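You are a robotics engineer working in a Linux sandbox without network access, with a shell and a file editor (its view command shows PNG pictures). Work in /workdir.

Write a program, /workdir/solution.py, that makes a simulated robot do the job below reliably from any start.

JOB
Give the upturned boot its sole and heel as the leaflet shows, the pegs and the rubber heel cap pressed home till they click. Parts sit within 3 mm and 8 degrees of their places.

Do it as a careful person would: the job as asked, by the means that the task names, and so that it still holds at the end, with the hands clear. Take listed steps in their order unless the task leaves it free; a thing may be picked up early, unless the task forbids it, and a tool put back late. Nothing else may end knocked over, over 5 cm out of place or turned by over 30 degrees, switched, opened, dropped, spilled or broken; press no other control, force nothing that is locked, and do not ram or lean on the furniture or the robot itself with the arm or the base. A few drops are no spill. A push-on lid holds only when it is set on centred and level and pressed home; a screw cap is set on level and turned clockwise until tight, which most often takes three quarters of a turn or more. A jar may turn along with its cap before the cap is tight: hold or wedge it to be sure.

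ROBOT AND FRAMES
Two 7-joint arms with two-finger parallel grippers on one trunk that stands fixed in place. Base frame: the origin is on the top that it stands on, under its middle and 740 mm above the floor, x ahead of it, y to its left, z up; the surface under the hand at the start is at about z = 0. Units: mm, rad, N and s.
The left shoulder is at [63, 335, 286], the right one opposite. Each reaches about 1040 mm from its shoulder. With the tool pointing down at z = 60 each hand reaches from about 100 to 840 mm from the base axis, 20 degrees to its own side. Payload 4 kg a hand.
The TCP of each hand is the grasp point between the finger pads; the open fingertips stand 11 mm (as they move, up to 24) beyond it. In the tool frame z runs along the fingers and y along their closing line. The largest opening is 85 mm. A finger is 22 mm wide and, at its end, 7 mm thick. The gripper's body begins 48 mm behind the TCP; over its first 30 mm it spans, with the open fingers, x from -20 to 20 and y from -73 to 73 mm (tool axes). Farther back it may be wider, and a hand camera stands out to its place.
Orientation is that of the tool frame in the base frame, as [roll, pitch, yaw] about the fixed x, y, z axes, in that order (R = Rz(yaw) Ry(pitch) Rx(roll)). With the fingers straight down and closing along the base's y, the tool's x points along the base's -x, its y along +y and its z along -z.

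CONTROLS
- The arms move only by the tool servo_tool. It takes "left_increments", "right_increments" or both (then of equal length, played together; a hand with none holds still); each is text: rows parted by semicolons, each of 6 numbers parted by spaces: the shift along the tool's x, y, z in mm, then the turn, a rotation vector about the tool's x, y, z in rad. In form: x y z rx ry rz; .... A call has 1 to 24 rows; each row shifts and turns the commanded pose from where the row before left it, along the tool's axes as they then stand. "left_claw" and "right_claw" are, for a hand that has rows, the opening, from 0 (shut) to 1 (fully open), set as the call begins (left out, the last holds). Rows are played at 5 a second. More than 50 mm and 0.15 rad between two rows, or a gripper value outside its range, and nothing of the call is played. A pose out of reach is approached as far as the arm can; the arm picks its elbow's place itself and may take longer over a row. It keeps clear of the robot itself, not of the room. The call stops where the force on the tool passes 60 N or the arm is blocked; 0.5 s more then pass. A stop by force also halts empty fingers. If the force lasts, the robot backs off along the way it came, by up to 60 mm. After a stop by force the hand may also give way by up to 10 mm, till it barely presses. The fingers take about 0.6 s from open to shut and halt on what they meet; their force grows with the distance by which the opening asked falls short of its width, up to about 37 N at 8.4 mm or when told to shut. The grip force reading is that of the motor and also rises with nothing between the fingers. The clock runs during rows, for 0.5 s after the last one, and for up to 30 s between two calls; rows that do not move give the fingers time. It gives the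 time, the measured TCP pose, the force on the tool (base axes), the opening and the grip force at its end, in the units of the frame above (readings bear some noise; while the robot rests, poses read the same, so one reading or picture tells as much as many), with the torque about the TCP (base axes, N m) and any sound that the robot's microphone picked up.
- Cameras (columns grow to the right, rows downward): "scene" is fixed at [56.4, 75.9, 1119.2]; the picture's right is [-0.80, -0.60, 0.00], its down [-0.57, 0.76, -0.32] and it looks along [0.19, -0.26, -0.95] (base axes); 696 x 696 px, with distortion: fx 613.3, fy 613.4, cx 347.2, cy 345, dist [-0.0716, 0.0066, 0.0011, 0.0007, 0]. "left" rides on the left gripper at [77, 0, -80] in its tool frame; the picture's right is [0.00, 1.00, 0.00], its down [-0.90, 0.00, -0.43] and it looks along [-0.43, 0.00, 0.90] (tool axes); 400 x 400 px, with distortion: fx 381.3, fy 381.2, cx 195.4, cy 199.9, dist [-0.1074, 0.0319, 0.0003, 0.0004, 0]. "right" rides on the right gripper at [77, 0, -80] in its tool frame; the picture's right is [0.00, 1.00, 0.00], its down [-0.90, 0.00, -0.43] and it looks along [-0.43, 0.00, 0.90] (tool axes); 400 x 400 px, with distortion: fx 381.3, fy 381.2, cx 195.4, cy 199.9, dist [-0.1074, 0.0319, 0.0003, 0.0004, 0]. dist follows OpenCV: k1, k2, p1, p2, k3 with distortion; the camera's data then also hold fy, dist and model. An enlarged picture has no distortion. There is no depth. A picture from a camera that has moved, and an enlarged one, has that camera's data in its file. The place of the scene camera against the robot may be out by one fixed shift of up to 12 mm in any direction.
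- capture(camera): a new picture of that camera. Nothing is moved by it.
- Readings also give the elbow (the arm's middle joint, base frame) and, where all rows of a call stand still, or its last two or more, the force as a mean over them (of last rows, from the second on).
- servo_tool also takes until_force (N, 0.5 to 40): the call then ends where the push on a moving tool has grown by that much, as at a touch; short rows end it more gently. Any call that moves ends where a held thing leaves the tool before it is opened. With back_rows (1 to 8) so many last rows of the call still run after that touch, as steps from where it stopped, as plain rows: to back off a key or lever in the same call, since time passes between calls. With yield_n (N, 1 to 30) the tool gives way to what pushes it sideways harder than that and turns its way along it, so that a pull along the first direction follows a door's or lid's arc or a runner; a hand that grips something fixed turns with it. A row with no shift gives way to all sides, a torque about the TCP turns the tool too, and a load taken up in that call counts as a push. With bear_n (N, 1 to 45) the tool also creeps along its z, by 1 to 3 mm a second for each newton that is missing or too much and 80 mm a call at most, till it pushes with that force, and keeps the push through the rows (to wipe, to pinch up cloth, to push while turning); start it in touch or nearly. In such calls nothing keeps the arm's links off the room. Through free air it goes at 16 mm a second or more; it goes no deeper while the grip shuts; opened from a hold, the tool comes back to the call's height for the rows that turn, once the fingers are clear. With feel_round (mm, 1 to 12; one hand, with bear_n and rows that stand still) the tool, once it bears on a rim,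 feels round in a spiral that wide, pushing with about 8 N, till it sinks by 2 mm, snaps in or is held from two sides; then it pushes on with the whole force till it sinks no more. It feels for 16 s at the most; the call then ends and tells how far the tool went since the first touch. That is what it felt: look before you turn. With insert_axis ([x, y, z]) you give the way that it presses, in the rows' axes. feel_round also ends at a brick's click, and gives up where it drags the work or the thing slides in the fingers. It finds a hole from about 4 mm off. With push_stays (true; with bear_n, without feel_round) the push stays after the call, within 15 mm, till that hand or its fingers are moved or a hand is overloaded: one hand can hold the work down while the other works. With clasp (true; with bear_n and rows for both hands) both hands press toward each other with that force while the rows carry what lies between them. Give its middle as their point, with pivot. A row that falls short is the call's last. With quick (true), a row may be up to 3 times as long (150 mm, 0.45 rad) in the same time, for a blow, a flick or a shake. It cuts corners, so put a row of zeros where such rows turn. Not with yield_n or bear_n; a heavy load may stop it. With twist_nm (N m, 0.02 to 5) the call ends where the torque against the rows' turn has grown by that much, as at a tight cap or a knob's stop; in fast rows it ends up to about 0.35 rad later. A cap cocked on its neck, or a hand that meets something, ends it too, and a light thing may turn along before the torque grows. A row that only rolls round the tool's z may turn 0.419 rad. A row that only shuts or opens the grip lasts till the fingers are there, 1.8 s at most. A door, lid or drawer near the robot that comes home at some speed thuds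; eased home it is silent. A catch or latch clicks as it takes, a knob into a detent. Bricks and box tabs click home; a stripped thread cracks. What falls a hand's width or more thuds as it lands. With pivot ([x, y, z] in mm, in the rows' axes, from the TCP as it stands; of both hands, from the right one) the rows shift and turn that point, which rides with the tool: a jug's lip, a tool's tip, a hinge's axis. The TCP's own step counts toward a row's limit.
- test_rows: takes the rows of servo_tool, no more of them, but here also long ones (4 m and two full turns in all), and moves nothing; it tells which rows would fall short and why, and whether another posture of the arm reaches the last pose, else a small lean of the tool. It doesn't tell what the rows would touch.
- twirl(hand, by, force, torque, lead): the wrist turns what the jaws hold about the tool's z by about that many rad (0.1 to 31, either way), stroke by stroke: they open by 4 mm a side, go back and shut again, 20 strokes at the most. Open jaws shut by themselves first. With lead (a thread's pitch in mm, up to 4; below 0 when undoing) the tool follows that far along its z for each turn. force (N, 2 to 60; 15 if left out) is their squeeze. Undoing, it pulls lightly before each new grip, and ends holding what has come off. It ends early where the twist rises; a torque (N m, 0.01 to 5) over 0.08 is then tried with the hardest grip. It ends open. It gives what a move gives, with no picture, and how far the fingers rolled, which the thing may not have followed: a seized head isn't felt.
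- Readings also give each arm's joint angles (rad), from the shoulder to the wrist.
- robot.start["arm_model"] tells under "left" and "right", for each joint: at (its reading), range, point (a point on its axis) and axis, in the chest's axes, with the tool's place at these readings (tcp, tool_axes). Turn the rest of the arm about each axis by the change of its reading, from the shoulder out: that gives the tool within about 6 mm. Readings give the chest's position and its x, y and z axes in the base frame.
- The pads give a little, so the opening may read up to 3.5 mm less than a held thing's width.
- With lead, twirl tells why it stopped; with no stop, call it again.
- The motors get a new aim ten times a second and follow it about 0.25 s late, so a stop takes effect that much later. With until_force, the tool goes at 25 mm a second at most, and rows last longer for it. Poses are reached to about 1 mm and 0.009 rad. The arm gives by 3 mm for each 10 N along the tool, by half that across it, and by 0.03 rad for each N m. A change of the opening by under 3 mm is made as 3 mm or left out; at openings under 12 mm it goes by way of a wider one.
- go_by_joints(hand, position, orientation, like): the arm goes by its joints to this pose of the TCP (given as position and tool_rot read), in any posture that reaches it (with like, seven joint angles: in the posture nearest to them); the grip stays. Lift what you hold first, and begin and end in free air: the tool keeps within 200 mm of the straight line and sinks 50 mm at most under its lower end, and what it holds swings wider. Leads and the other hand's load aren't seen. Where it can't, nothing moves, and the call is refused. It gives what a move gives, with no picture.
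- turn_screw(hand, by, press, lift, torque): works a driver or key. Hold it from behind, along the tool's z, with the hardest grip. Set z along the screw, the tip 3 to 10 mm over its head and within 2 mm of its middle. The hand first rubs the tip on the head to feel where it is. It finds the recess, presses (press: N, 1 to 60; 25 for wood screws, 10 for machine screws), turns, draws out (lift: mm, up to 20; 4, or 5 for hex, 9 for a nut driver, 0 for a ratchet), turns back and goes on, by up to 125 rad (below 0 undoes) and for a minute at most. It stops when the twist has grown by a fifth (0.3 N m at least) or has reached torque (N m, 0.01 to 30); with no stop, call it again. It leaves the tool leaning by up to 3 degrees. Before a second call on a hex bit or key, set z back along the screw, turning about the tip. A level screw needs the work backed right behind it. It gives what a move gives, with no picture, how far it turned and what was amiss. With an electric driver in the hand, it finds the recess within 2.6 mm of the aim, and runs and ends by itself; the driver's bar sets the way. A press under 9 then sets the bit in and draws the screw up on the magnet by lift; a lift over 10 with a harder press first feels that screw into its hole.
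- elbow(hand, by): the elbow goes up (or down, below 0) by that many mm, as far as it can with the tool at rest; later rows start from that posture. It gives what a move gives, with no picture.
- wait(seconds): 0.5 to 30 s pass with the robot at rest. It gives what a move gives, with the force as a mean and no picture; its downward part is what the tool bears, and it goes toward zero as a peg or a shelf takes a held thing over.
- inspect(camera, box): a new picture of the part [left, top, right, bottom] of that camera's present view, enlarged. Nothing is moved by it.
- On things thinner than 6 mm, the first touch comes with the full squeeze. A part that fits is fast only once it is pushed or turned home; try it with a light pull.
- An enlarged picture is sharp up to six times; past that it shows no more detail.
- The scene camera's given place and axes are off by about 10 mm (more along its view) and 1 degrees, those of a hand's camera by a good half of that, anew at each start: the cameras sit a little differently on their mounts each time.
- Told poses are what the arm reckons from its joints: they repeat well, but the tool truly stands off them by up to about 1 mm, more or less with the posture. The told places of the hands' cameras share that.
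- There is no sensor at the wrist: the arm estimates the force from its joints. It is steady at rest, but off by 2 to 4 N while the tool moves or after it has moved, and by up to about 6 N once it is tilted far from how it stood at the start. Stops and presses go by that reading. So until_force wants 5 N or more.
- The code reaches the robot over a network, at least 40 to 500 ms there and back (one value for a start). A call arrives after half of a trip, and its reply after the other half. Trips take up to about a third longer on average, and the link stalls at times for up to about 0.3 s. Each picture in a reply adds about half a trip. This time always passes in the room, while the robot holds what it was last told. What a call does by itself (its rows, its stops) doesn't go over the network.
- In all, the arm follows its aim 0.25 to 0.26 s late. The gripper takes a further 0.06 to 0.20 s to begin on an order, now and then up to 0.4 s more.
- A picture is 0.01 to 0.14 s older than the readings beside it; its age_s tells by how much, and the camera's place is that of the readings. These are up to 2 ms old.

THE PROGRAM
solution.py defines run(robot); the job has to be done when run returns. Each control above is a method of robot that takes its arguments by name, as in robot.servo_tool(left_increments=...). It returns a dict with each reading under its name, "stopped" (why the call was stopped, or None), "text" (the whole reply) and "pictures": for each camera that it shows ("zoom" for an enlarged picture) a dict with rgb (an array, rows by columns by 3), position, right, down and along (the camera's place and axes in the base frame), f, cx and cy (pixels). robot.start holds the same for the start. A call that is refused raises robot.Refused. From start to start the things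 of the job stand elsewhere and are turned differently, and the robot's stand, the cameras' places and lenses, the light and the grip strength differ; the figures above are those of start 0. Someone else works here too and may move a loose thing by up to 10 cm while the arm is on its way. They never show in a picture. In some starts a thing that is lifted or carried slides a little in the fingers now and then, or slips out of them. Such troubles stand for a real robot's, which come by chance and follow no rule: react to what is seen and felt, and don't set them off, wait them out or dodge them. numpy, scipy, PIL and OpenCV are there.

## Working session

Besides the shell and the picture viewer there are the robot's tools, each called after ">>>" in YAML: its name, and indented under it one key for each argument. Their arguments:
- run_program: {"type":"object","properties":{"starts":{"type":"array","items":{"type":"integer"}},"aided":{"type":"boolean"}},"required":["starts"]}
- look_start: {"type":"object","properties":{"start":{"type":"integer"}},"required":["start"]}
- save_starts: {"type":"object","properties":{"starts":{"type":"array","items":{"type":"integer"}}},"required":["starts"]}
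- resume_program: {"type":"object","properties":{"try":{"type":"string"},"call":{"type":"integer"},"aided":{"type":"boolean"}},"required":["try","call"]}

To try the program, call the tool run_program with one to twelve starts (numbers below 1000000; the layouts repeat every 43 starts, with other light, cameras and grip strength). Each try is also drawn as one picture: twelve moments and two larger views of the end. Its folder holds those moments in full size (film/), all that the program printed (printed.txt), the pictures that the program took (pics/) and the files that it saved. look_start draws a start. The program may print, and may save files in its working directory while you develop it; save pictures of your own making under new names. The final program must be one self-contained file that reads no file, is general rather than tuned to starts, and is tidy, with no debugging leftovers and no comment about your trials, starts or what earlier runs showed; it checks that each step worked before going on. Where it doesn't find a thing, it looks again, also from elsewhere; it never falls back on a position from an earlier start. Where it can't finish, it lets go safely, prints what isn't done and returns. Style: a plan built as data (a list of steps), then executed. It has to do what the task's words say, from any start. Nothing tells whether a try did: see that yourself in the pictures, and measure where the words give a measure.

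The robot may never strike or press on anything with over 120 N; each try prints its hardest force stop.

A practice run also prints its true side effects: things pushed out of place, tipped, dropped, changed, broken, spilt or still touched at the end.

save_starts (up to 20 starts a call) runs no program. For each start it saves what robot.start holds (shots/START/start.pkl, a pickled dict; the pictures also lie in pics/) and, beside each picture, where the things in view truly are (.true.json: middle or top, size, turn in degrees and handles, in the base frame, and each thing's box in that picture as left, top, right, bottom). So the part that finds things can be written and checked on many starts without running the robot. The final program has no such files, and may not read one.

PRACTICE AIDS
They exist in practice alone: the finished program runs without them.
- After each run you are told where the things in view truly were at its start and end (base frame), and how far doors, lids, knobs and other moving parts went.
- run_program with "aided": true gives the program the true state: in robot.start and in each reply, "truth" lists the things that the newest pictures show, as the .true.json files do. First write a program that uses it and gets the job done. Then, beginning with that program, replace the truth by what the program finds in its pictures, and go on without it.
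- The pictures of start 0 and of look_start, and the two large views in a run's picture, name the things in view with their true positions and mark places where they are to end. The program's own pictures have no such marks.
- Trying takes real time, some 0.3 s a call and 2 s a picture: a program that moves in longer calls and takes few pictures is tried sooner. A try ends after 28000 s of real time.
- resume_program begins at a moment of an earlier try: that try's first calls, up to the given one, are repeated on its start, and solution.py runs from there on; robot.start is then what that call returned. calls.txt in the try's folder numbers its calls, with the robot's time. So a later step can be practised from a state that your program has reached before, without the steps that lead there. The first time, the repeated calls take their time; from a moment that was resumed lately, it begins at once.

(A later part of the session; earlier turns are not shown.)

```bash
cd /workdir; cat dev/p7_*.py
```

```text
# ------------------------------------------------------------------------------------------------------------- grips

# tool: the tool's pose in the part's frame; squeeze: how far the fingers are sent under the part's width; slant: the
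# angle by which one is deeper than the other; skew: the angle by which they have to turn the part as they close.
Grip = namedtuple("Grip", "tool width pitch cost squeeze slant skew", defaults=(20.0, 0.0, 0.0))
PITCHES = (0, 10, -10, 20, -20, 32, -32, 45, 60)
HOVER = 45.0            # how far the hand stands back from a part while it measures it
PLAY = 9.0              # how much wider than a part the fingers open
PAD_HALF_WIDTH = 11.0
BOARD = 10.5            # height of the boards on the table
SOLE_BALANCE = 82.0     # where a sole balances
FARTHEST_HOLD = 126.0   # from the rear hole, for putting a sole on the pegs
REGRIP = 7.0            # the cost of having to set a part down and take it again
GIVE = 0.8              # how far the arm's aim has to go for each newton of push
SWERVE = 0.33           # how far an arm that pushes down swerves away from its shoulder, for each mm that it gives


def grips_at(site, yaws, width, cost=0.0, pitches=PITCHES):
    """Grips whose fingertips reach down to a site of a part, and no further."""
    grips = []
    for yaw, pitch in product(yaws, pitches):
        shift = PAD_HALF_WIDTH * np.clip(pitch / 25, -1, 1)
        rise = (PAD_HALF_WIDTH - abs(shift)) * abs(np.sin(pitch * DEGREE))
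        tool = site @ move(z=rise) @ downward(yaw * DEGREE, pitch * DEGREE) @ move(shift, 0, -fingertip(width))
        grips.append(Grip(tool, width, pitch, cost))
    return grips


def grips_across(shape, x, height, cost=0.0):
    """Grips from side to side of a plate, with the fingertips at a height over its underside.

    Fingertips that slope up toward where the plate widens tend to ride over it, which costs more.
    """
    rim = shape.points[shape.walls > 0]
    behind, sides, ahead = (rim[np.abs(rim[:, 0] - x - shift) < 0.7 * PAD_HALF_WIDTH, 1] for shift in (-5, 0, 5))
    taper = (np.ptp(ahead) - np.ptp(behind)) / 20
    low, middle, high = shape.arched * arch(x + np.array([-1, 0, 1]) * PAD_HALF_WIDTH)
    site = move(x, (sides.max() + sides.min()) / 2, middle + height, pitch=np.arctan2(low - high, 2 * PAD_HALF_WIDTH))
    return [grip._replace(cost=cost + (grip.pitch and 8 * max(taper * np.cos(yaw * DEGREE) / np.tan(grip.pitch * DEGREE), 0)))
            for yaw in (0, 180) for grip in grips_at(site, [yaw], np.ptp(sides))]


def grips_along(shape, height, cost=0.0):
    """Grips from end to end of a plate."""
    return grips_at(move(shape.middle[0], 0, height), (90, -90), shape.size, cost)


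def peg_grips(_, frame):
    """A lying peg is best taken by one end. One that has rolled against something is fetched out as it can be had."""
    def lying(x, y, yaws, width, cost, pitches):
        return grips_at(inverse(LYING) @ move(x, y, -1.5), yaws, width, cost, pitches)

    if frame[2, 2] > 0.7:
        return grips_at(move(z=PEG_LENGTH - 20.5), range(0, 360, 15), 2 * PEG_RADIUS, pitches=PITCHES[:7])
    grips = [grip for x in (-12, 12, 0) for grip in lying(x, 0, (0, 180), 2 * PEG_RADIUS, 0, PITCHES[:8])]
    grips += [grip for y in (-9.5, 9.5) for grip in lying(0, y, (90, -90), PEG_LENGTH, 0, [0])]
    return grips + lying(0, 0, (90, -90), PEG_LENGTH, 0, PITCHES[1:8])


def shank_grips(shape, frame):
    """Off its pedestal, level fingertips tend to ride over it, while the corners of tilted ones catch its thin plate."""
    grips = grips_across(shape, 0, -1) + grips_across(shape, -14, -1, 3) + grips_across(shape, 14, -1, 3)
    riding = 4.5 * (abs(frame[2, 3] - PEDESTAL) > 3)
    return [grip._replace(cost=grip.cost + riding * (abs(grip.pitch) < 15)) for grip in grips + grips_along(shape, -1, 4)]


def cork_grips(shape, _):
    return grips_across(shape, 0, 1.2) + grips_along(shape, 1.2)


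def sole_grips(shape, _):
    """Best at the heel, with the holes between the fingers; the toe serves only to move the sole elsewhere."""
    sites = ((14, 0), (24, 0.5), (5, 1.5), (42, 3), (60, 4), (82, 4), (112, 4), (135, 6), (148, 9))
    return [grip for x, cost in sites for grip in grips_across(shape, x, -1.5, cost)]


def soft_sole_grips(shape, _):
    """A soft sole is held weakly, so best at its middle; far from there it needs a harder squeeze."""
    offsets = (0, -10, 10, -22, 22, -40, 38, -65, 53, 68)
    return [grip._replace(squeeze=np.clip(abs(x) + 5, 20, 0.7 * grip.width)) for x in offsets
            for grip in grips_across(shape, SOLE_BALANCE + x, -2.5, abs(x) / 9)]


def forepart_grips(shape, _):
    return grips_across(shape, 112, -2.5)


def heel_grips(shape, _):
    return grips_along(shape, 0.8) + grips_across(shape, 22, 0.8, 4)


def pad_corners(tool, width):
    return apply(tool, list(product((-PAD_HALF_WIDTH, PAD_HALF_WIDTH), (-width / 2, width / 2), [fingertip(width)])))


def release_height(step, tool, width):
    """How far over its seat a part is let go so that the fingertips stay clear; tool is given in the seat's frame."""
    tips = pad_corners(tool, width)
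    return max(step.rim + 0.6 - np.min(tips[:, 2] - step.shape.arched * arch(tips[:, 0])), 0)


def taking(bench, step, frame, grip):
    """The tool's pose for a grip on a lying part, lifted where the fingertips would meet the table or the boot."""
    tool = frame @ grip.tool
    if frame[2, 3] > SEAT_HEIGHT - 10 and step.entry > step.rim:
        return raised(tool, release_height(step, inverse(bench.room.boot @ step.seat) @ tool, grip.width))
    return raised(tool, max(-pad_corners(tool, grip.width)[:, 2].min(), 0))


def approach(tool, distance):
    """The pose from which the tool comes down to a low one."""
    return raised(backed(tool, distance), distance * max(0.9 + tool[2, 2], 0))


def crowding(room, picture, bare, tool, width):
    """A cost for what of a hand would come down low over anything but bare table, which is given as an image."""
    sides = np.outer((1, -1), (width + PLAY) / 2 + np.array([0, 5, 10])).ravel()
    tips = apply(tool, list(product((-10, 0, 10), sides, [fingertip(width)])))
    covered = 1 - picture.sample(bare, (tips * [1, 1, 0] + BOARD * UP)[:, None])[0][:, 0]
    blocked = covered * np.clip((BOARD + 1 - tips[:, 2]) / 5, 0, 1)
    body = placed(tool, hand_balls(width + PLAY)[FINGER_BALLS:])
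    low = body[body[:, 2] - body[:, 3] < 0.8 * CLUTTER]
    return 6 * (blocked.max() > 0.7) + 12 * blocked.mean() + 8 * np.any(room.free_space(low) < 20)


def effort(arm, tool, width, lift):
    """A cost for an arm's work at a pose and at the lifted one that it comes from; infinite where it cannot do it.

    It grows with the twist of the joints, and where the arm comes near anything.
    """
    angles = arm.solve(tool) if tool[2, 2] < 0.2 else None
    before = None if angles is None else arm.solve(lift)
    if before is None or np.abs(angles - before).max() > 0.6:
        return np.inf
    for frame, joints in ((lift, before), (tool, angles)):
        gaps = arm.gaps(arm.balls(joints, width, frame, loaded=False), floor=0, alone=True)
        if gaps[:, PAD_BALLS:].min() < 1.5:
            return np.inf
    return 0.25 * abs(angles[6]) + abs(angles[2]) + abs(angles[4]) + max(25 - gaps[0, FINGER_BALLS:].min(), 0) / 6


def seating(bench, arm, step, held, width):
    """The effort and the pose on the boot, of all that look alike, with which an arm puts a held part most handily."""
    choices = [(np.inf, None)]
    for twin in step.twins:
        seat, grasp = bench.boots[arm.name] @ step.seat @ twin, twin @ inverse(held)
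        height, tool = release_height(step, grasp, width), seat @ inverse(held)
        if height <= (0 if step.shape is PEG else step.entry + 2) and pad_corners(grasp, width)[:, 0].mean() < FARTHEST_HOLD:
            choices.append((effort(arm, raised(tool, height), width + PLAY, raised(tool, step.entry + 20)), seat))
    return min(choices, key=first)


def levelled(grip, frame):
    """Where a plate leans from one finger to the other, grips that lean less reach deeper and keep it as it shifts."""
    closing = grip.tool[:3, 1]
    slope = np.arcsin(frame[2, :3] @ closing)
    if abs(slope) < 4 * DEGREE or grip.width < 30:
        return [grip]
    low = move(*apply(grip.tool, (0, -np.sign(slope) * grip.width / 2, fingertip(grip.width))))
    axis = np.sign(slope) * np.cross(UP, closing)
    return [grip._replace(tool=low @ pose(turn(slant * axis)) @ inverse(low) @ grip.tool, slant=slant, cost=grip.cost + cost)
            for slant, cost in ((abs(slope) / 8, 1.5), (min(abs(slope), 10 * DEGREE), 0))]


def skewed(grip, frame, skew):
    """A grip turned a little about the vertical, which may get the hand into a tight place."""
    tip = move(*apply(grip.tool, fingertip(grip.width) * UP))
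    tool = tip @ pose(turn(skew * frame[2, :3])) @ inverse(tip) @ grip.tool
    return grip._replace(tool=tool, skew=skew, cost=grip.cost + REGRIP * bool(skew))


def grip_choices(step, found, frame, skews=(0,)):
    """The grips for a part at a pose, with their costs. One that is upside down is to stick out from a tilted hand."""
    grips = chain.from_iterable(levelled(grip, frame) for grip in step.grips(found.shape, frame))
    for grip in (skewed(grip, frame, skew * DEGREE) for grip, skew in product(grips, skews)):
        reach = apply(inverse(grip.tool), found.shape.inner)[:, 2].max() / found.shape.size
        yield grip.cost + (abs(grip.pitch) / 8 if found.side > 0 else (60 - grip.pitch) / 4 + 4 * (1 - reach)), grip


def best_grip(bench, step, frame, side, choices, limit=np.inf):
    """Of some (cost, arm, grip), the arm and the grip that suit best for taking a part that lies at a pose, or None.

    It costs more where the part would have to be set down again, to be taken another way.
    """
    best = None
    for cost, arm, grip in sorted(choices, key=first):
        if cost < limit:
            tool = taking(bench, step, frame, grip)
            cost += 1.5 * (arm is not bench.active) + effort(arm, tool, grip.width + PLAY, approach(tool, HOVER))
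        if cost < limit and side > 0:
            cost += min(seating(bench, arm, step, inverse(tool) @ frame, grip.width)[0] / 2, REGRIP)
        if cost < limit:
            best, limit = (arm, grip), cost
    return best


# ---------------------------------------------------------------------------------------------------------- handling

MOST_MISSES = 2
DRAG = 45.0
LOOSE_DEPTH, LOOSE_LEAN = 3.4, 17 * DEGREE      # of a peg that stands in its hole and has not clicked
COMPASS = np.array([turn(number * np.pi / 6 * UP)[0] for number in range(12)])
AROUND = np.vstack([np.zeros(3), COMPASS[[0, 6, 2, 8, 4, 10]]])
SPOTS = np.array(list(product(np.arange(-200.0, 640, 30), np.arange(-660.0, 680, 30), [0.0])))


class Fitter:
    """Carries out one step of the plan, and starts over from what it sees wherever something goes amiss."""

    def __init__(self, bench, step):
        self.bench, self.step = bench, step
        self.arm = self.grip = None
        self.found = None       # the part as it was last seen lying
        self.held = None        # its pose in the hand, while it is held
        self.misses = 0         # how often it has been brought to the boot since it was taken
        self.ring = cycle(1.4 * AROUND[1:])
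        self.probes = None      # the offsets at which it is still to be felt onto the boot
        self.shifts = cycle((0, 0.9, -0.9))     # the same for letting it sink by itself
        self.places = []        # where to look for it first
        self.mistakes = []      # where it was seen, but not at a closer look
        self.downhill = None    # the way in which it sloped against its seat when it was last checked
        self.tumbled = False    # whether it has ever fallen, and may show either side
        self.used = Counter()   # how often each arm has set out to take it with each grip
        self.balked = Counter() # how often each arm has found no way to it
        self.tried = []         # where the fingertips have been sent to take it, and what it costs to try that again

    def fit_part(self):
        """Takes the step as far as it goes in one handling of the part. Tells whether it is done."""
        step = self.step
        self.recover()
        if self.held is None:
            if self.arm is not None and step.push and (self.arm.clicked or step.shape is PEG and self.press()):
                return True
            found = locate(self.bench, step.shape, self.places, self.mistakes)
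            if self.tumbled and found.pictures:
                found = with_side(second_look(self.bench.active, found))
            self.found = found
            self.places = [apply(found.pose, found.shape.middle)]
            if found.side > 0 and not step.push and self.is_there():
                return True
            self.pick()
        seat = self.bring()
        if seat is None:
            self.set_down()
            return False
        step.lower(self, seat)
        self.places = [apply(seat, step.shape.middle)]
        self.let_go(raised(self.arm.aim, HOVER))
        return (self.arm.clicked or self.press()) if step.push else (self.check() or self.settle())

    def recover(self):
        """After a setback: finds out whether the part is still held, and takes the hand up into free air."""
        arm = self.arm
        if arm is None:
            return
        self.bench.unseen = TABLE_GRID
        if self.held is not None:
            arm.call("wait", seconds=1)
            if not self.is_gripped():
                below = apply(arm.tool @ self.held, self.step.shape.middle) * [1, 1, 0] + 10 * UP
                self.held, arm.load, self.tumbled = None, NO_BALLS, True
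                boot = apply(self.bench.room.boot, (65, 0, 12))
                self.places = [boot, below][::1 if length((below - boot)[:2]) < 70 else -1]
        balls = arm.balls(arm.angles, arm.width)
        if arm.gaps(balls).min() < min(arm.gaps(balls + [0, 0, 35, 0]).min(), 5):
            arm.line(raised(arm.aim, 35), 6, until_force=15)

    def is_gripped(self):
        return self.arm.grip_force > 2 and 2.5 < self.arm.width < self.grip.width + 4

    def is_squashed(self):
        return self.step.shape is OUTSOLE and self.is_gripped() and self.arm.width < self.grip.width - 12

    def is_there(self):
        """Whether the part that has just been found is on its seat already, as a slanting look from close by tells."""
        middle = apply(self.bench.room.boot @ self.step.seat, self.step.shape.middle)
        if length((self.places[0] - middle) * [1, 1, 0.4]) > 7:
            return False
        self.arm = self.bench.active
        return self.arm.view(middle, 130 + self.step.shape.size / 3, (-10, 0, 10, 55)) and (self.check() or self.settle())

    def choose_grip(self):
        """The arm and the grip for the part as it lies, or None."""
        found, picture = self.found, self.bench.overviews[-1]
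< truncated lines 287-422 >
...self.misses <= MOST_MISSES
        seat = seating(self.bench, arm, step, self.held, arm.width)[1] if fit_to_go else None
        if seat is not None:
            arm.travel(raised(seat @ inverse(self.held), step.entry + 20))
            if not (self.measure() or step.shape is PEG and self.is_gripped()):
                raise Trouble("it was not seen in the hand")
        return seat

    def lay(self, seat, height=0.3):
        """Lets the part down as far as the fingers allow, or to a height over its seat."""
        arm, grasp = self.arm, inverse(self.held)
        if (arm.aim @ self.held)[2, 3] - seat[2, 3] > self.step.entry + 10:
            arm.glide(raised(seat @ grasp, self.step.entry + 4), 6, until_force=8)
        arm.line(raised(seat @ grasp, max(release_height(self.step, grasp, self.grip.width), height)), 1.5, until_force=8)

    def feel_in(self, seat):
        """Tries the pegs in their holes, straight down and then a little to each side. Gives where the part sinks in."""
        arm, step, held = self.arm, self.step, self.held
        for offset in islice(self.probes, len(AROUND)):
            place = move(*offset) @ seat
            arm.glide(raised(place @ inverse(self.held), step.entry + 3), 5, until_force=10 + 10 * any(offset))
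            arm.line(raised(place @ inverse(self.held), step.entry - 7), 1.5, until_force=8)
            if not self.is_gripped() or step.shape.arched and not self.measure():
                raise Trouble("it was not seen in the hand")
            if seat[2, 3] + step.entry - (arm.tool @ self.held)[2, 3] > (1.6 if step.push else 2.4):
                return place
            if length(gap(held, self.held)[3:]) > 12 * DEGREE:
                break
        raise Trouble("the pegs did not find the holes")

    def thread(self, seat):
        """Slides the part down the pegs.

        A squashed sole's holes do not fit them: it is let go just over them, spreads, sinks, and is then squared up.
        """
        if not self.is_squashed():
            return self.lay(self.feel_in(seat))
        self.lay(seat @ move(x=next(self.shifts)), self.step.entry + 0.8)
        self.arm.open(FULL_OPENING)
        self.lay(seat)
        self.arm.open(self.grip.width - 2)
        self.step, self.tried = self.step._replace(grips=sole_grips), []

    def push(self, tool, overshoot, give, step, **options):
        """Aims some way under a pose of the tool, and against the swerve of an arm that gives by so much."""
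        inward = unit((self.arm.linkage.shoulder - tool[:3, 3])[:2])
        return self.arm.line(move(*SWERVE * give * inward, -overshoot) @ tool, step, **options)

    def ease_off(self, tool):
        self.arm.line(raised(tool, self.arm.tool[2, 3] - tool[2, 3]), 2, rest=2)

    def bear_down(self, tool, force):
        """Aims ever further under a pose of the tool till the part clicks. Gives the heights over it that were felt."""
        arm, heights = self.arm, []
        for overshoot in np.arange(1, GIVE * force, 2.4):
            give = max(heights[-1] + overshoot, 0) if heights else 0
            if arm.clicked or min(heights, default=0) < -2 or self.push(tool, overshoot, give, 1.2, until_force=20)["stopped"]:
                break
            heights.append(arm.tool[2, 3] - tool[2, 3])
        return heights

    def plant(self, seat):
        """Drives a peg in with a brisk stroke, which a grip bears better than a slow one. A peg that is held across the
        fingers would turn in them, so it is only stood in its hole."""
        arm, tool = self.arm, self.feel_in(seat) @ inverse(self.held)
        for overshoot in (9, 13):
            if not arm.clicked and abs(self.held[2, 2]) > 0.9:
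                self.push(tool, overshoot, overshoot, 30, rest=1, quick=True)
        self.ease_off(tool)

    def cap(self, seat):
        """Pushes the cap onto the pegs as hard as the grip bears; the fingertips do the rest once it is let go."""
        tool = self.feel_in(seat) @ inverse(self.held)
        heights = self.bear_down(tool, 17)[:4]
        self.ease_off(tool)
        if not self.arm.clicked and heights and heights[-1] > max(heights[0] - 0.7, 2.5):
            raise Trouble("it did not go onto the pegs")

    def lean(self):
        """How far the top of a peg that stands loose in its hole is from its place, by two slanting looks, or None where
        no peg stands there."""
        arm, seat = self.arm, self.bench.boots[self.arm.name] @ self.step.seat
        mouth, pictures, sight = seat @ move(z=PEG_DEPTH), [], -UP
        self.bench.make_way(arm, seat[:3, 3])
        while len(pictures) < 2 and arm.view(apply(seat, PEG.middle), 150, (-10, 0, 55, 20), unlike=sight):
            pictures.append(arm.look(corners(PEG, seat, 14)))
            sight = pictures[-1].camera[:3, 2]
        if not pictures:
            raise Trouble("its hole could not be looked at")
        leans = [mouth @ pose(turn(LOOSE_LEAN * way)) @ move(z=-LOOSE_DEPTH) for way in [np.zeros(3), *COMPASS]]
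        spread = doubt_at(move(z=PEG_LENGTH / 2 - LOOSE_DEPTH), doubt(0.5, 0.5, 0.5, 0.08, 0.08, 0.01))
        best = max((fit(PEG, pictures, frame, spread, 4, above_hole) for frame in leans + [seat]),
                   key=lambda found: found.support - found.misfit)
        return apply(best.pose, PEG_LENGTH * UP) - apply(seat, PEG_LENGTH * UP) if best.support > 0.6 else None

    def point_at(self, height):
        """Takes the shut fingertips to over the seat. Gives the tool's pose in which they are at a height over it."""
        arm, step = self.arm, self.step
        site = self.bench.boots[arm.name] @ step.seat @ move(*step.shape.middle[:2], height)
        tools = [site @ downward(heading(arm.aim) - heading(site) + yaw * DEGREE) @ move(z=-fingertip(0))
                 for yaw in (0, 45, -45, 90, -90, 135, -135, 180)]
        tool = next((tool for tool in tools if effort(arm, tool, 0, raised(tool, HOVER)) < np.inf), tools[0])
        arm.travel(raised(tool, HOVER))
        arm.clicked = False
        arm.glide(raised(tool, step.entry + 6), 8, opening=0, rest=3)
        return tool

    def settle(self):
        """Shoves a part that has caught on the rim of its pocket downhill: the cork by its raised edge, the thin shank
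        by its back. Tells whether it then sits in the pocket."""
        if not self.step.rim:
            return False
        arm, way, tool = self.arm, self.downhill, self.point_at(self.step.rim + 0.3)
        lead = CORK.size / 2 + 5 + np.abs(way @ tool[:3, :2]) @ (PAD_HALF_WIDTH, 7) if self.step.shape is CORK else 0
        start = move(*-lead * way) @ tool
        arm.glide(raised(start, 8), 8)
        arm.line(start, 1.5, until_force=15)
        arm.line(move(*9 * way) @ start, 1, until_force=12)
        arm.glide(raised(arm.aim, 10), 5)
        arm.glide(raised(tool, HOVER), 8, opening=FULL_OPENING)
        return self.check(1.35)

    def press(self):
        """Pushes on the part with the shut fingertips, harder and harder till it clicks. Tells whether it is home.

        A peg that leans is first drawn upright by its top.
        """
        lean = self.lean() if self.step.shape is PEG else np.zeros(3)
        if lean is None:
            self.tumbled = True
            return False
        arm, step, tool = self.arm, self.step, self.point_at(self.step.shape.top)
        if length(lean[:2]) > 2.5:
            for shift, stride in ((lean + 5 * UP, 5), (lean - 2 * UP, 1.2), ((lean[2] - 1.5) * UP, 1.2)):
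                arm.line(move(*shift) @ tool, stride)
        heights = self.bear_down(tool, step.push)
        arm.line(raised(tool, HOVER), 8)
        return arm.clicked or step.shape is PEG and len(heights) > 4 and np.abs(heights).max() < 1.3

    def check(self, leniency=1.0):
        """Tells by a picture whether the part sits where it belongs. A sole may still be turned in its play."""
        shape, seat = self.step.shape, self.bench.boots[self.arm.name] @ self.step.seat
        spread = doubt(1, 1, 0.7 if shape is SHANK else 4, 0.03, 0.03, 0.04)
        found = fit(shape, [self.arm.look(corners(shape, seat, 8))], seat, spread, 3)
        miss = gap(seat @ move(*shape.middle), found.pose @ move(*shape.middle))
        self.downhill = seat[:3, :3] @ unit(np.cross(miss[3:], UP) + 1e-9)
        return (found.support > 0.7 and length(miss[:2]) < (4.5 if shape.arched else 2.3) and -4 < miss[2] < 2.2
                and length(miss[3:]) < leniency * (2.4 if shape is SHANK else 4) * DEGREE)

    def square_up(self):
        """Closes the fingers on the foreparts of both soles, which centres them. Tells whether they lie flush."""
        bench, step = self.bench, self.step
        self.recover()
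        arms = sorted(bench.arms.values(), key=lambda arm: arm is not bench.active)
        choices = [(abs(grip.pitch) / 8, grip) for grip in step.grips(step.shape, None)]
        for arm, (_, grip) in product(arms, sorted(choices, key=first)):
            tool = bench.boots[arm.name] @ step.seat @ grip.tool
            if effort(arm, tool, grip.width + PLAY, raised(tool, HOVER)) < np.inf:
                self.arm, self.grip = arm, grip
                bench.make_way(arm, tool[:3, 3])
                arm.travel(raised(tool, HOVER))
                arm.glide(tool, 5, opening=FULL_OPENING, until_force=8)
                arm.open(grip.width - 2)
                flush = arm.width < grip.width + 1.5
                self.let_go(raised(tool, HOVER))
                return flush
        raise Trouble("no hand can reach them")

    def let_go(self, retreat):
        arm = self.arm
        arm.open(max(arm.width, self.grip.width) + PLAY)
        self.held, arm.load = None, NO_BALLS
        arm.glide(retreat)

    def resting_places(self):
        """The tool's poses for leaving the held part on bare table, the best first: as it was taken or, if it is upside
        down, on its edge and leaning so that it tips over."""
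        arm, room, side = self.arm, self.bench.room, self.found.side
        spots = SPOTS[(room.free_space(SPOTS) > 20) & (room.distance(SPOTS + 30 * UP) > 40)]
        pitches = [(self.grip.pitch, 20 * (side < 0))]
        for pitch in range(-90, 0, 10) if side < 0 else ():
            lean = -(downward(0, pitch * DEGREE) @ self.held)[2, 2]
            pitches += [(pitch, 14 - 12 * lean)] * int(lean > 0.25)
        choices = []
        for (pitch, cost), yaw in product(pitches, np.arange(-6, 6) * np.pi / 6):
            tool = downward(heading(arm.aim) + yaw, pitch * DEGREE)
            balls = placed(tool, np.vstack([hand_balls(self.grip.width + PLAY)[PAD_BALLS:], arm.load]))
            bottoms, part = balls[:, 2] - balls[:, 3], slice(-len(arm.load), None)
            height = max(-bottoms[part].min() - 2, 2.5 - bottoms[:part.start].min(), -pad_corners(tool, arm.width)[:, 2].min())
            normal = (tool @ self.held)[:3, 2] * np.sign((tool @ self.held)[2, 2])
            fallen = balls[part, :3] - np.outer(bottoms[part] - bottoms[part].min(), normal / (1 + normal[2]))
            low, need = np.vstack([balls[bottoms + height < CLUTTER, :3], fallen]), 30 + 20 * (side < 0)
            space = np.minimum(room.free_space(spots[:, None] + low).min(1), need) / need
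            costs = (cost + max(bottoms[part].min() + height, 0) / 6 + 0.3 * abs(yaw) - 25 * space
                     + length(spots - arm.tool[:3, 3]) / 150)
            choices += [(cost, spot_ + height * UP, tool) for cost, spot_ in zip(costs[space > 0], spots[space > 0])]
        return (move(*place) @ tool for _, place, tool in sorted(choices, key=first))

    def is_good_rest(self, tool):
        """Whether the arm can leave the part at a pose of the tool, where it either tips over or can be taken well."""
        frame = tool @ self.held
        if effort(self.arm, tool, self.grip.width + PLAY, raised(tool, 60)) == np.inf:
            return False
        if self.step.shape is not PEG and frame[2, 2] < 0:
            return True
        choices = [(cost, arm, grip) for cost, grip in grip_choices(self.step, self.found, frame)
                   for arm in self.bench.arms.values()]
        return best_grip(self.bench, self.step, frame, self.found.side, choices, limit=REGRIP) is not None

    def set_down(self):
        """Leaves the part where it can be taken well: on bare table or, if it is a peg from the block, in its slot."""
        arm, bench, (shape, _, taken, _, _) = self.arm, self.bench, self.found
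        slot = taken @ inverse(self.held)
        slots = [raised(slot, max(PEG_BLOCK.top + 1 - pad_corners(slot, arm.width)[:, 2].min(), 0))]
        tools = chain(slots * int(shape is PEG and taken[2, 2] > 0.7), self.resting_places())
        for tool in islice(filter(self.is_good_rest, tools), 20):
            bench.make_way(arm, tool[:3, 3])
            if arm.reach(raised(tool, 60)):
                arm.line(tool, 4, until_force=7)
                self.places, self.tried = [apply(tool @ self.held, shape.middle) * [1, 1, 0] + 10 * UP], []
                return self.let_go(approach(arm.aim, 1.5 * HOVER))
        raise Trouble("there is no place to set it down")


# -------------------------------------------------------------------------------------------------------------- plan

# seat: the part's pose on the boot; twins: the turns that leave it looking the same; grips: gives the ways to take it;
# entry: how far over the seat it first meets the boot; rim: the height of what lies under the fingers; lower: how it is
# let down; push: the most force with which it is then pressed, to make it click; work: one attempt at the step.
Step = namedtuple("Step", "name shape seat twins grips entry rim lower push work", defaults=(0, Fitter.fit_part))
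HALF_TURNS = [move(), move(yaw=np.pi)]
PEG_TURNS = [move(yaw=yaw * np.pi / 12) @ end for yaw in range(24) for end in (move(), move(z=PEG_LENGTH, roll=np.pi))]


def peg_step(number):
    return Step(f"peg {number + 1}", PEG, move(*HOLES[number], -PEG_DEPTH), PEG_TURNS, peg_grips, PEG_DEPTH,
                PEG_DEPTH + 2, Fitter.plant, 22)


def layer_step(name, shape, height):
    grips = sole_grips if shape.arched else heel_grips
    return Step(name, shape, move(z=height), [move()], grips, PEG_TOP - height, 0, Fitter.thread)


PLAN = [
    peg_step(0),
    peg_step(1),
    peg_step(2),
    Step("steel shank", SHANK, move(66.5, 0, arch(66.5), pitch=-RAMP) @ move(z=-6), HALF_TURNS, shank_grips, 8, 6, Fitter.lay),
    Step("cork filler", CORK, move(118.2, 2.9, arch(118) - 4), HALF_TURNS, cork_grips, 4, 4, Fitter.lay),
    layer_step("leather midsole", MIDSOLE, 0),
    layer_step("rubber outsole", OUTSOLE, 4),
    layer_step("brown heel lift", BROWN_LIFT, 8.5),
    layer_step("cream heel lift", CREAM_LIFT, 12.9),
    layer_step("red heel lift", RED_LIFT, 17.3),
    layer_step("alignment of the soles", MIDSOLE, 0)._replace(grips=forepart_grips, work=Fitter.square_up),
    layer_step("rubber heel cap", CAP, 21.7)._replace(lower=Fitter.cap, push=36),
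]
```

```bash
cd /workdir; sed -n 283,425p dev/p7_steps.py
```

```text
    def choose_grip(self):
        """The arm and the grip for the part as it lies, or None."""
        found, picture = self.found, self.bench.overviews[-1]
        bare, choices = np.float32(picture.table()), []
        for cost, grip in grip_choices(self.step, found, found.pose, (0, 10, -10)):
            tool = taking(self.bench, self.step, found.pose, grip)
            tips = apply(tool, fingertip(grip.width) * UP)
            cost += sum(more for place, axis, more in self.tried
                        if length(tips - place) < 6 + found.shape.size / 7 and abs(axis @ tool[:3, 1]) > 0.9)
            cost += crowding(self.bench.room, picture, bare, tool, grip.width)
            choices += [(cost + 2 * self.used[arm, grip.tool.tobytes()] + 4 * self.balked[arm], arm, grip)
                        for arm in self.bench.arms.values()]
        return best_grip(self.bench, self.step, found.pose, found.side, choices)

    def drag_out(self):
        """Bears on a part that lies awkwardly with the shut fingertips, and drags it toward open table."""
        bench, room, (shape, _, frame, _, _) = self.bench, self.bench.room, self.found
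        bench.left.barred, bench.right.barred, self.tried = [], [], []
        points = apply(frame, shape.inner[::3])
        ways = [way for way in DRAG * COMPASS if room.distance(points + way / 2).min() > min(room.distance(points).min(), 0) - 3]
        ways.sort(key=lambda way: -np.mean(np.minimum(room.free_space(points + way), 25)
                                           + np.minimum(room.distance(points + 2 * way + 100 * UP), 90)))
        sites = [move(*apply(frame, shape.middle + [share * shape.size, 0, 0])) for share in ((0,) if shape is PEG else (0, -0.3, 0.3))]
        for way, site in product(ways[:4], sites):
            tools = [grip.tool for grip in grips_at(site, range(0, 360, 30), 0, pitches=(0, 20, -20, -32, 45, 57))]
            cost, arm, tool = min(((effort(arm, tool, 0, approach(tool, HOVER)) + 4 * tool[2, 2], arm, tool)
                                   for tool, arm in product(tools, bench.arms.values())), key=first)
            if cost + effort(arm, move(*way) @ tool, 0, approach(move(*way) @ tool, HOVER)) < np.inf:
                self.arm = arm
                bench.make_way(arm, tool[:3, 3])
                arm.open(0)
                arm.travel(approach(tool, HOVER))
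                arm.glide(approach(tool, 15), until_force=15)
                arm.line(raised(tool, -12), 2, until_force=8)
                arm.line(move(*way[:2], -4) @ arm.aim, 5, until_force=18)
                arm.line(approach(arm.aim, HOVER))
                self.places.insert(0, self.places[0] + way)
                return

    def pick(self):
        """Measures the part from just above, takes it and lifts it."""
        bench, step, (shape, _, frame, spread, pictures) = self.bench, self.step, self.found
        standing = shape is PEG and frame[2, 2] > 0.7
        low = self.places[0][2] < CLUTTER and not standing
        choice = None if low and sum(cost >= 5 for _, _, cost in self.tried) >= 3 else self.choose_grip()
        if choice is None:
            if low:
                self.drag_out()
            raise Trouble("no hand could take it where it lay")
        self.arm, self.grip = arm, grip = choice
        arm.clicked = False
        bench.make_way(arm, frame[:3, 3], bench.room.boot[:3, 3])
        tool = taking(bench, step, frame, grip)
        self.tried.append([apply(tool, fingertip(grip.width) * UP), tool[:3, 1], 1.5])
        self.used[arm, grip.tool.tobytes()] += 1
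        self.balked[arm] += 1
        arm.travel(approach(tool, HOVER))
        self.balked[arm] -= 1
        arm.open(grip.width + PLAY)
        pictures = pictures + [arm.look(corners(shape, frame, 8))]
        found = fit(shape, pictures, frame, spread, 4, above_block if standing else everywhere)
        if found.support < 0.5:
            self.mistakes.append(self.places[0])
            raise Trouble("it does not lie where it was seen")
        tool = taking(bench, step, found.pose, grip)
        arm.glide(approach(tool, 24), until_force=15)
        deep = int(grip.slant > 0 or self.tumbled and step.shape in (PEG, SHANK) and not standing)     # till the tips press
        touched = arm.line(raised(tool, -4 * deep), 3 - deep, until_force=8)["stopped"]
        if arm.tool[2, 3] - tool[2, 3] > 3 + deep:
            self.tried[-1][2] = 15
            raise Trouble("the fingers met something on their way down")
        if deep and touched:
            arm.line(raised(arm.aim, -3.5), 2)
        arm.open(max(grip.width - grip.squeeze, 0))
        self.held = inverse(arm.tool) @ found.pose @ grip.tool @ inverse(skewed(grip, found.pose, -grip.skew).tool)
        self.misses, self.probes, self.found = 0, chain([np.zeros(3)], self.ring), self.found._replace(pose=found.pose)
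        if self.is_squashed() and step.grips is sole_grips:
            self.step, self.tried = step._replace(grips=soft_sole_grips), [[*self.tried[-1][:2], 0]]
            if abs(grip.tool[0, 3] - SOLE_BALANCE) > 12:
                self.let_go(approach(arm.aim, 24))
                raise Trouble("it yields, and has to be taken by its middle")
        self.tried[-1][2] = 5
        if not self.is_gripped():
            self.let_go(approach(arm.aim, 24))
            raise Trouble("the fingers did not close on it")
        arm.load = np.c_[apply(self.held, shape.inner[::4]), np.full(len(shape.inner[::4]), 4)]
        self.lift()
        self.tried[-1][2] = 1.5

    def lift(self):
        """Lifts the part. One that hangs askew on a peg is levelled first, or it would draw the peg out; one that lies
        under the boot is drawn out from there."""
        arm, step, seat = self.arm, self.step, self.bench.boots[self.arm.name] @ self.step.seat
        holes = apply(inverse(seat) @ arm.tool @ self.held, np.c_[HOLES, np.zeros(3)])
        if step.entry > step.rim and length(holes[:, :2] - HOLES).min() < 2.5 and holes[:, 2].min() < step.entry:
            arm.line(raised(seat, min(holes[:, 2].max(), step.entry + 1)) @ inverse(self.held), 1.5, until_force=7)
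        balls = placed(arm.aim, np.vstack([arm.load, hand_balls(arm.width)]))
        ways = 30 * AROUND * (balls[:, 2].min() < CLUTTER) + 45 * UP
        gaps = [min(np.min(self.bench.room.distance(balls[:, :3] + way) - balls[:, 3]), 10)
                - 50 * (arm.solve(move(*way) @ arm.aim) is None) for way in ways]
        top = move(*ways[np.argmax(gaps)]) @ arm.aim
        if length((top - arm.aim)[:2, 3]) > 1:
            arm.glide(raised(arm.aim, 10), 5)
            arm.glide(raised(top, -22), 8, until_force=15)
        arm.glide(top, 8)

    def measure(self):
        """Measures how the part sits in the fingers, where it may have slid or yielded. Tells whether it was seen."""
        arm, shape = self.arm, self.found.shape
        if self.step.shape in (OUTSOLE, CAP) and arm.width < self.grip.width - (2.5 if shape.arched else 1):
            shape = shape.reshaped(*1 + ((arm.width + 0.2) / self.grip.width - 1) * self.held[1, :2] ** 2)
        sighted, tips = inverse(arm.told_mount) @ self.held, move(z=-fingertip(arm.width)) @ self.held @ move(*shape.middle)
        picture = arm.look(corners(shape, arm.tool @ self.held, 12))
        frame = picture.told @ sighted

        def off_the_pads(points):
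            x, y, z = np.moveaxis(apply(self.held, points), -1, 0)
            return (np.abs(x) > PAD_HALF_WIDTH + 2) | (np.abs(y) < arm.width / 2 - 4) | (z > fingertip(arm.width) + 2)

        best = None
        for give in (0, 5, 12):
            if shape is PEG:
                sag = give * np.r_[arm.tool[2, :3] * [1, 0, 1], 0, 0, 0]
                spread, keep = doubt(0.3, 0.3, 0.4, 0.01, 0.01, 0.01) + np.outer(sag, sag), off_the_pads
            else:
                spread, keep = doubt(1 + give, 0.5, 0.6 + 0.6 * give, 0.015, 0.03 + 0.03 * give, 0.009), everywhere
                spread += doubt(0, 0, 20, 1, 0, 0) * self.grip.slant ** 2 + doubt(10, 0, 0, 0, 0, 0.4) * self.grip.skew ** 2
            found = fit(shape, [picture], frame, doubt_at(tips, spread), 3 + give, keep)
            best = found if best is None or found.support > max(best.support + 0.1, 0.5) else best
            if best.support > 0.8:
                break
        self.held = inverse(arm.tool) @ (best.pose if best.support > 0.45 else frame)
        return best.support > 0.45

    def bring(self):
        """Carries the part to over its seat. Gives the seat, or None where the part has to be taken anew."""
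        arm, step = self.arm, self.step
        self.misses += 1
        fit_to_go = (self.measure() or step.shape is PEG) and self.found.side > 0 and self.misses <= MOST_MISSES
        seat = seating(self.bench, arm, step, self.held, arm.width)[1] if fit_to_go else None
        if seat is not None:
            arm.travel(raised(seat @ inverse(self.held), step.entry + 20))
```

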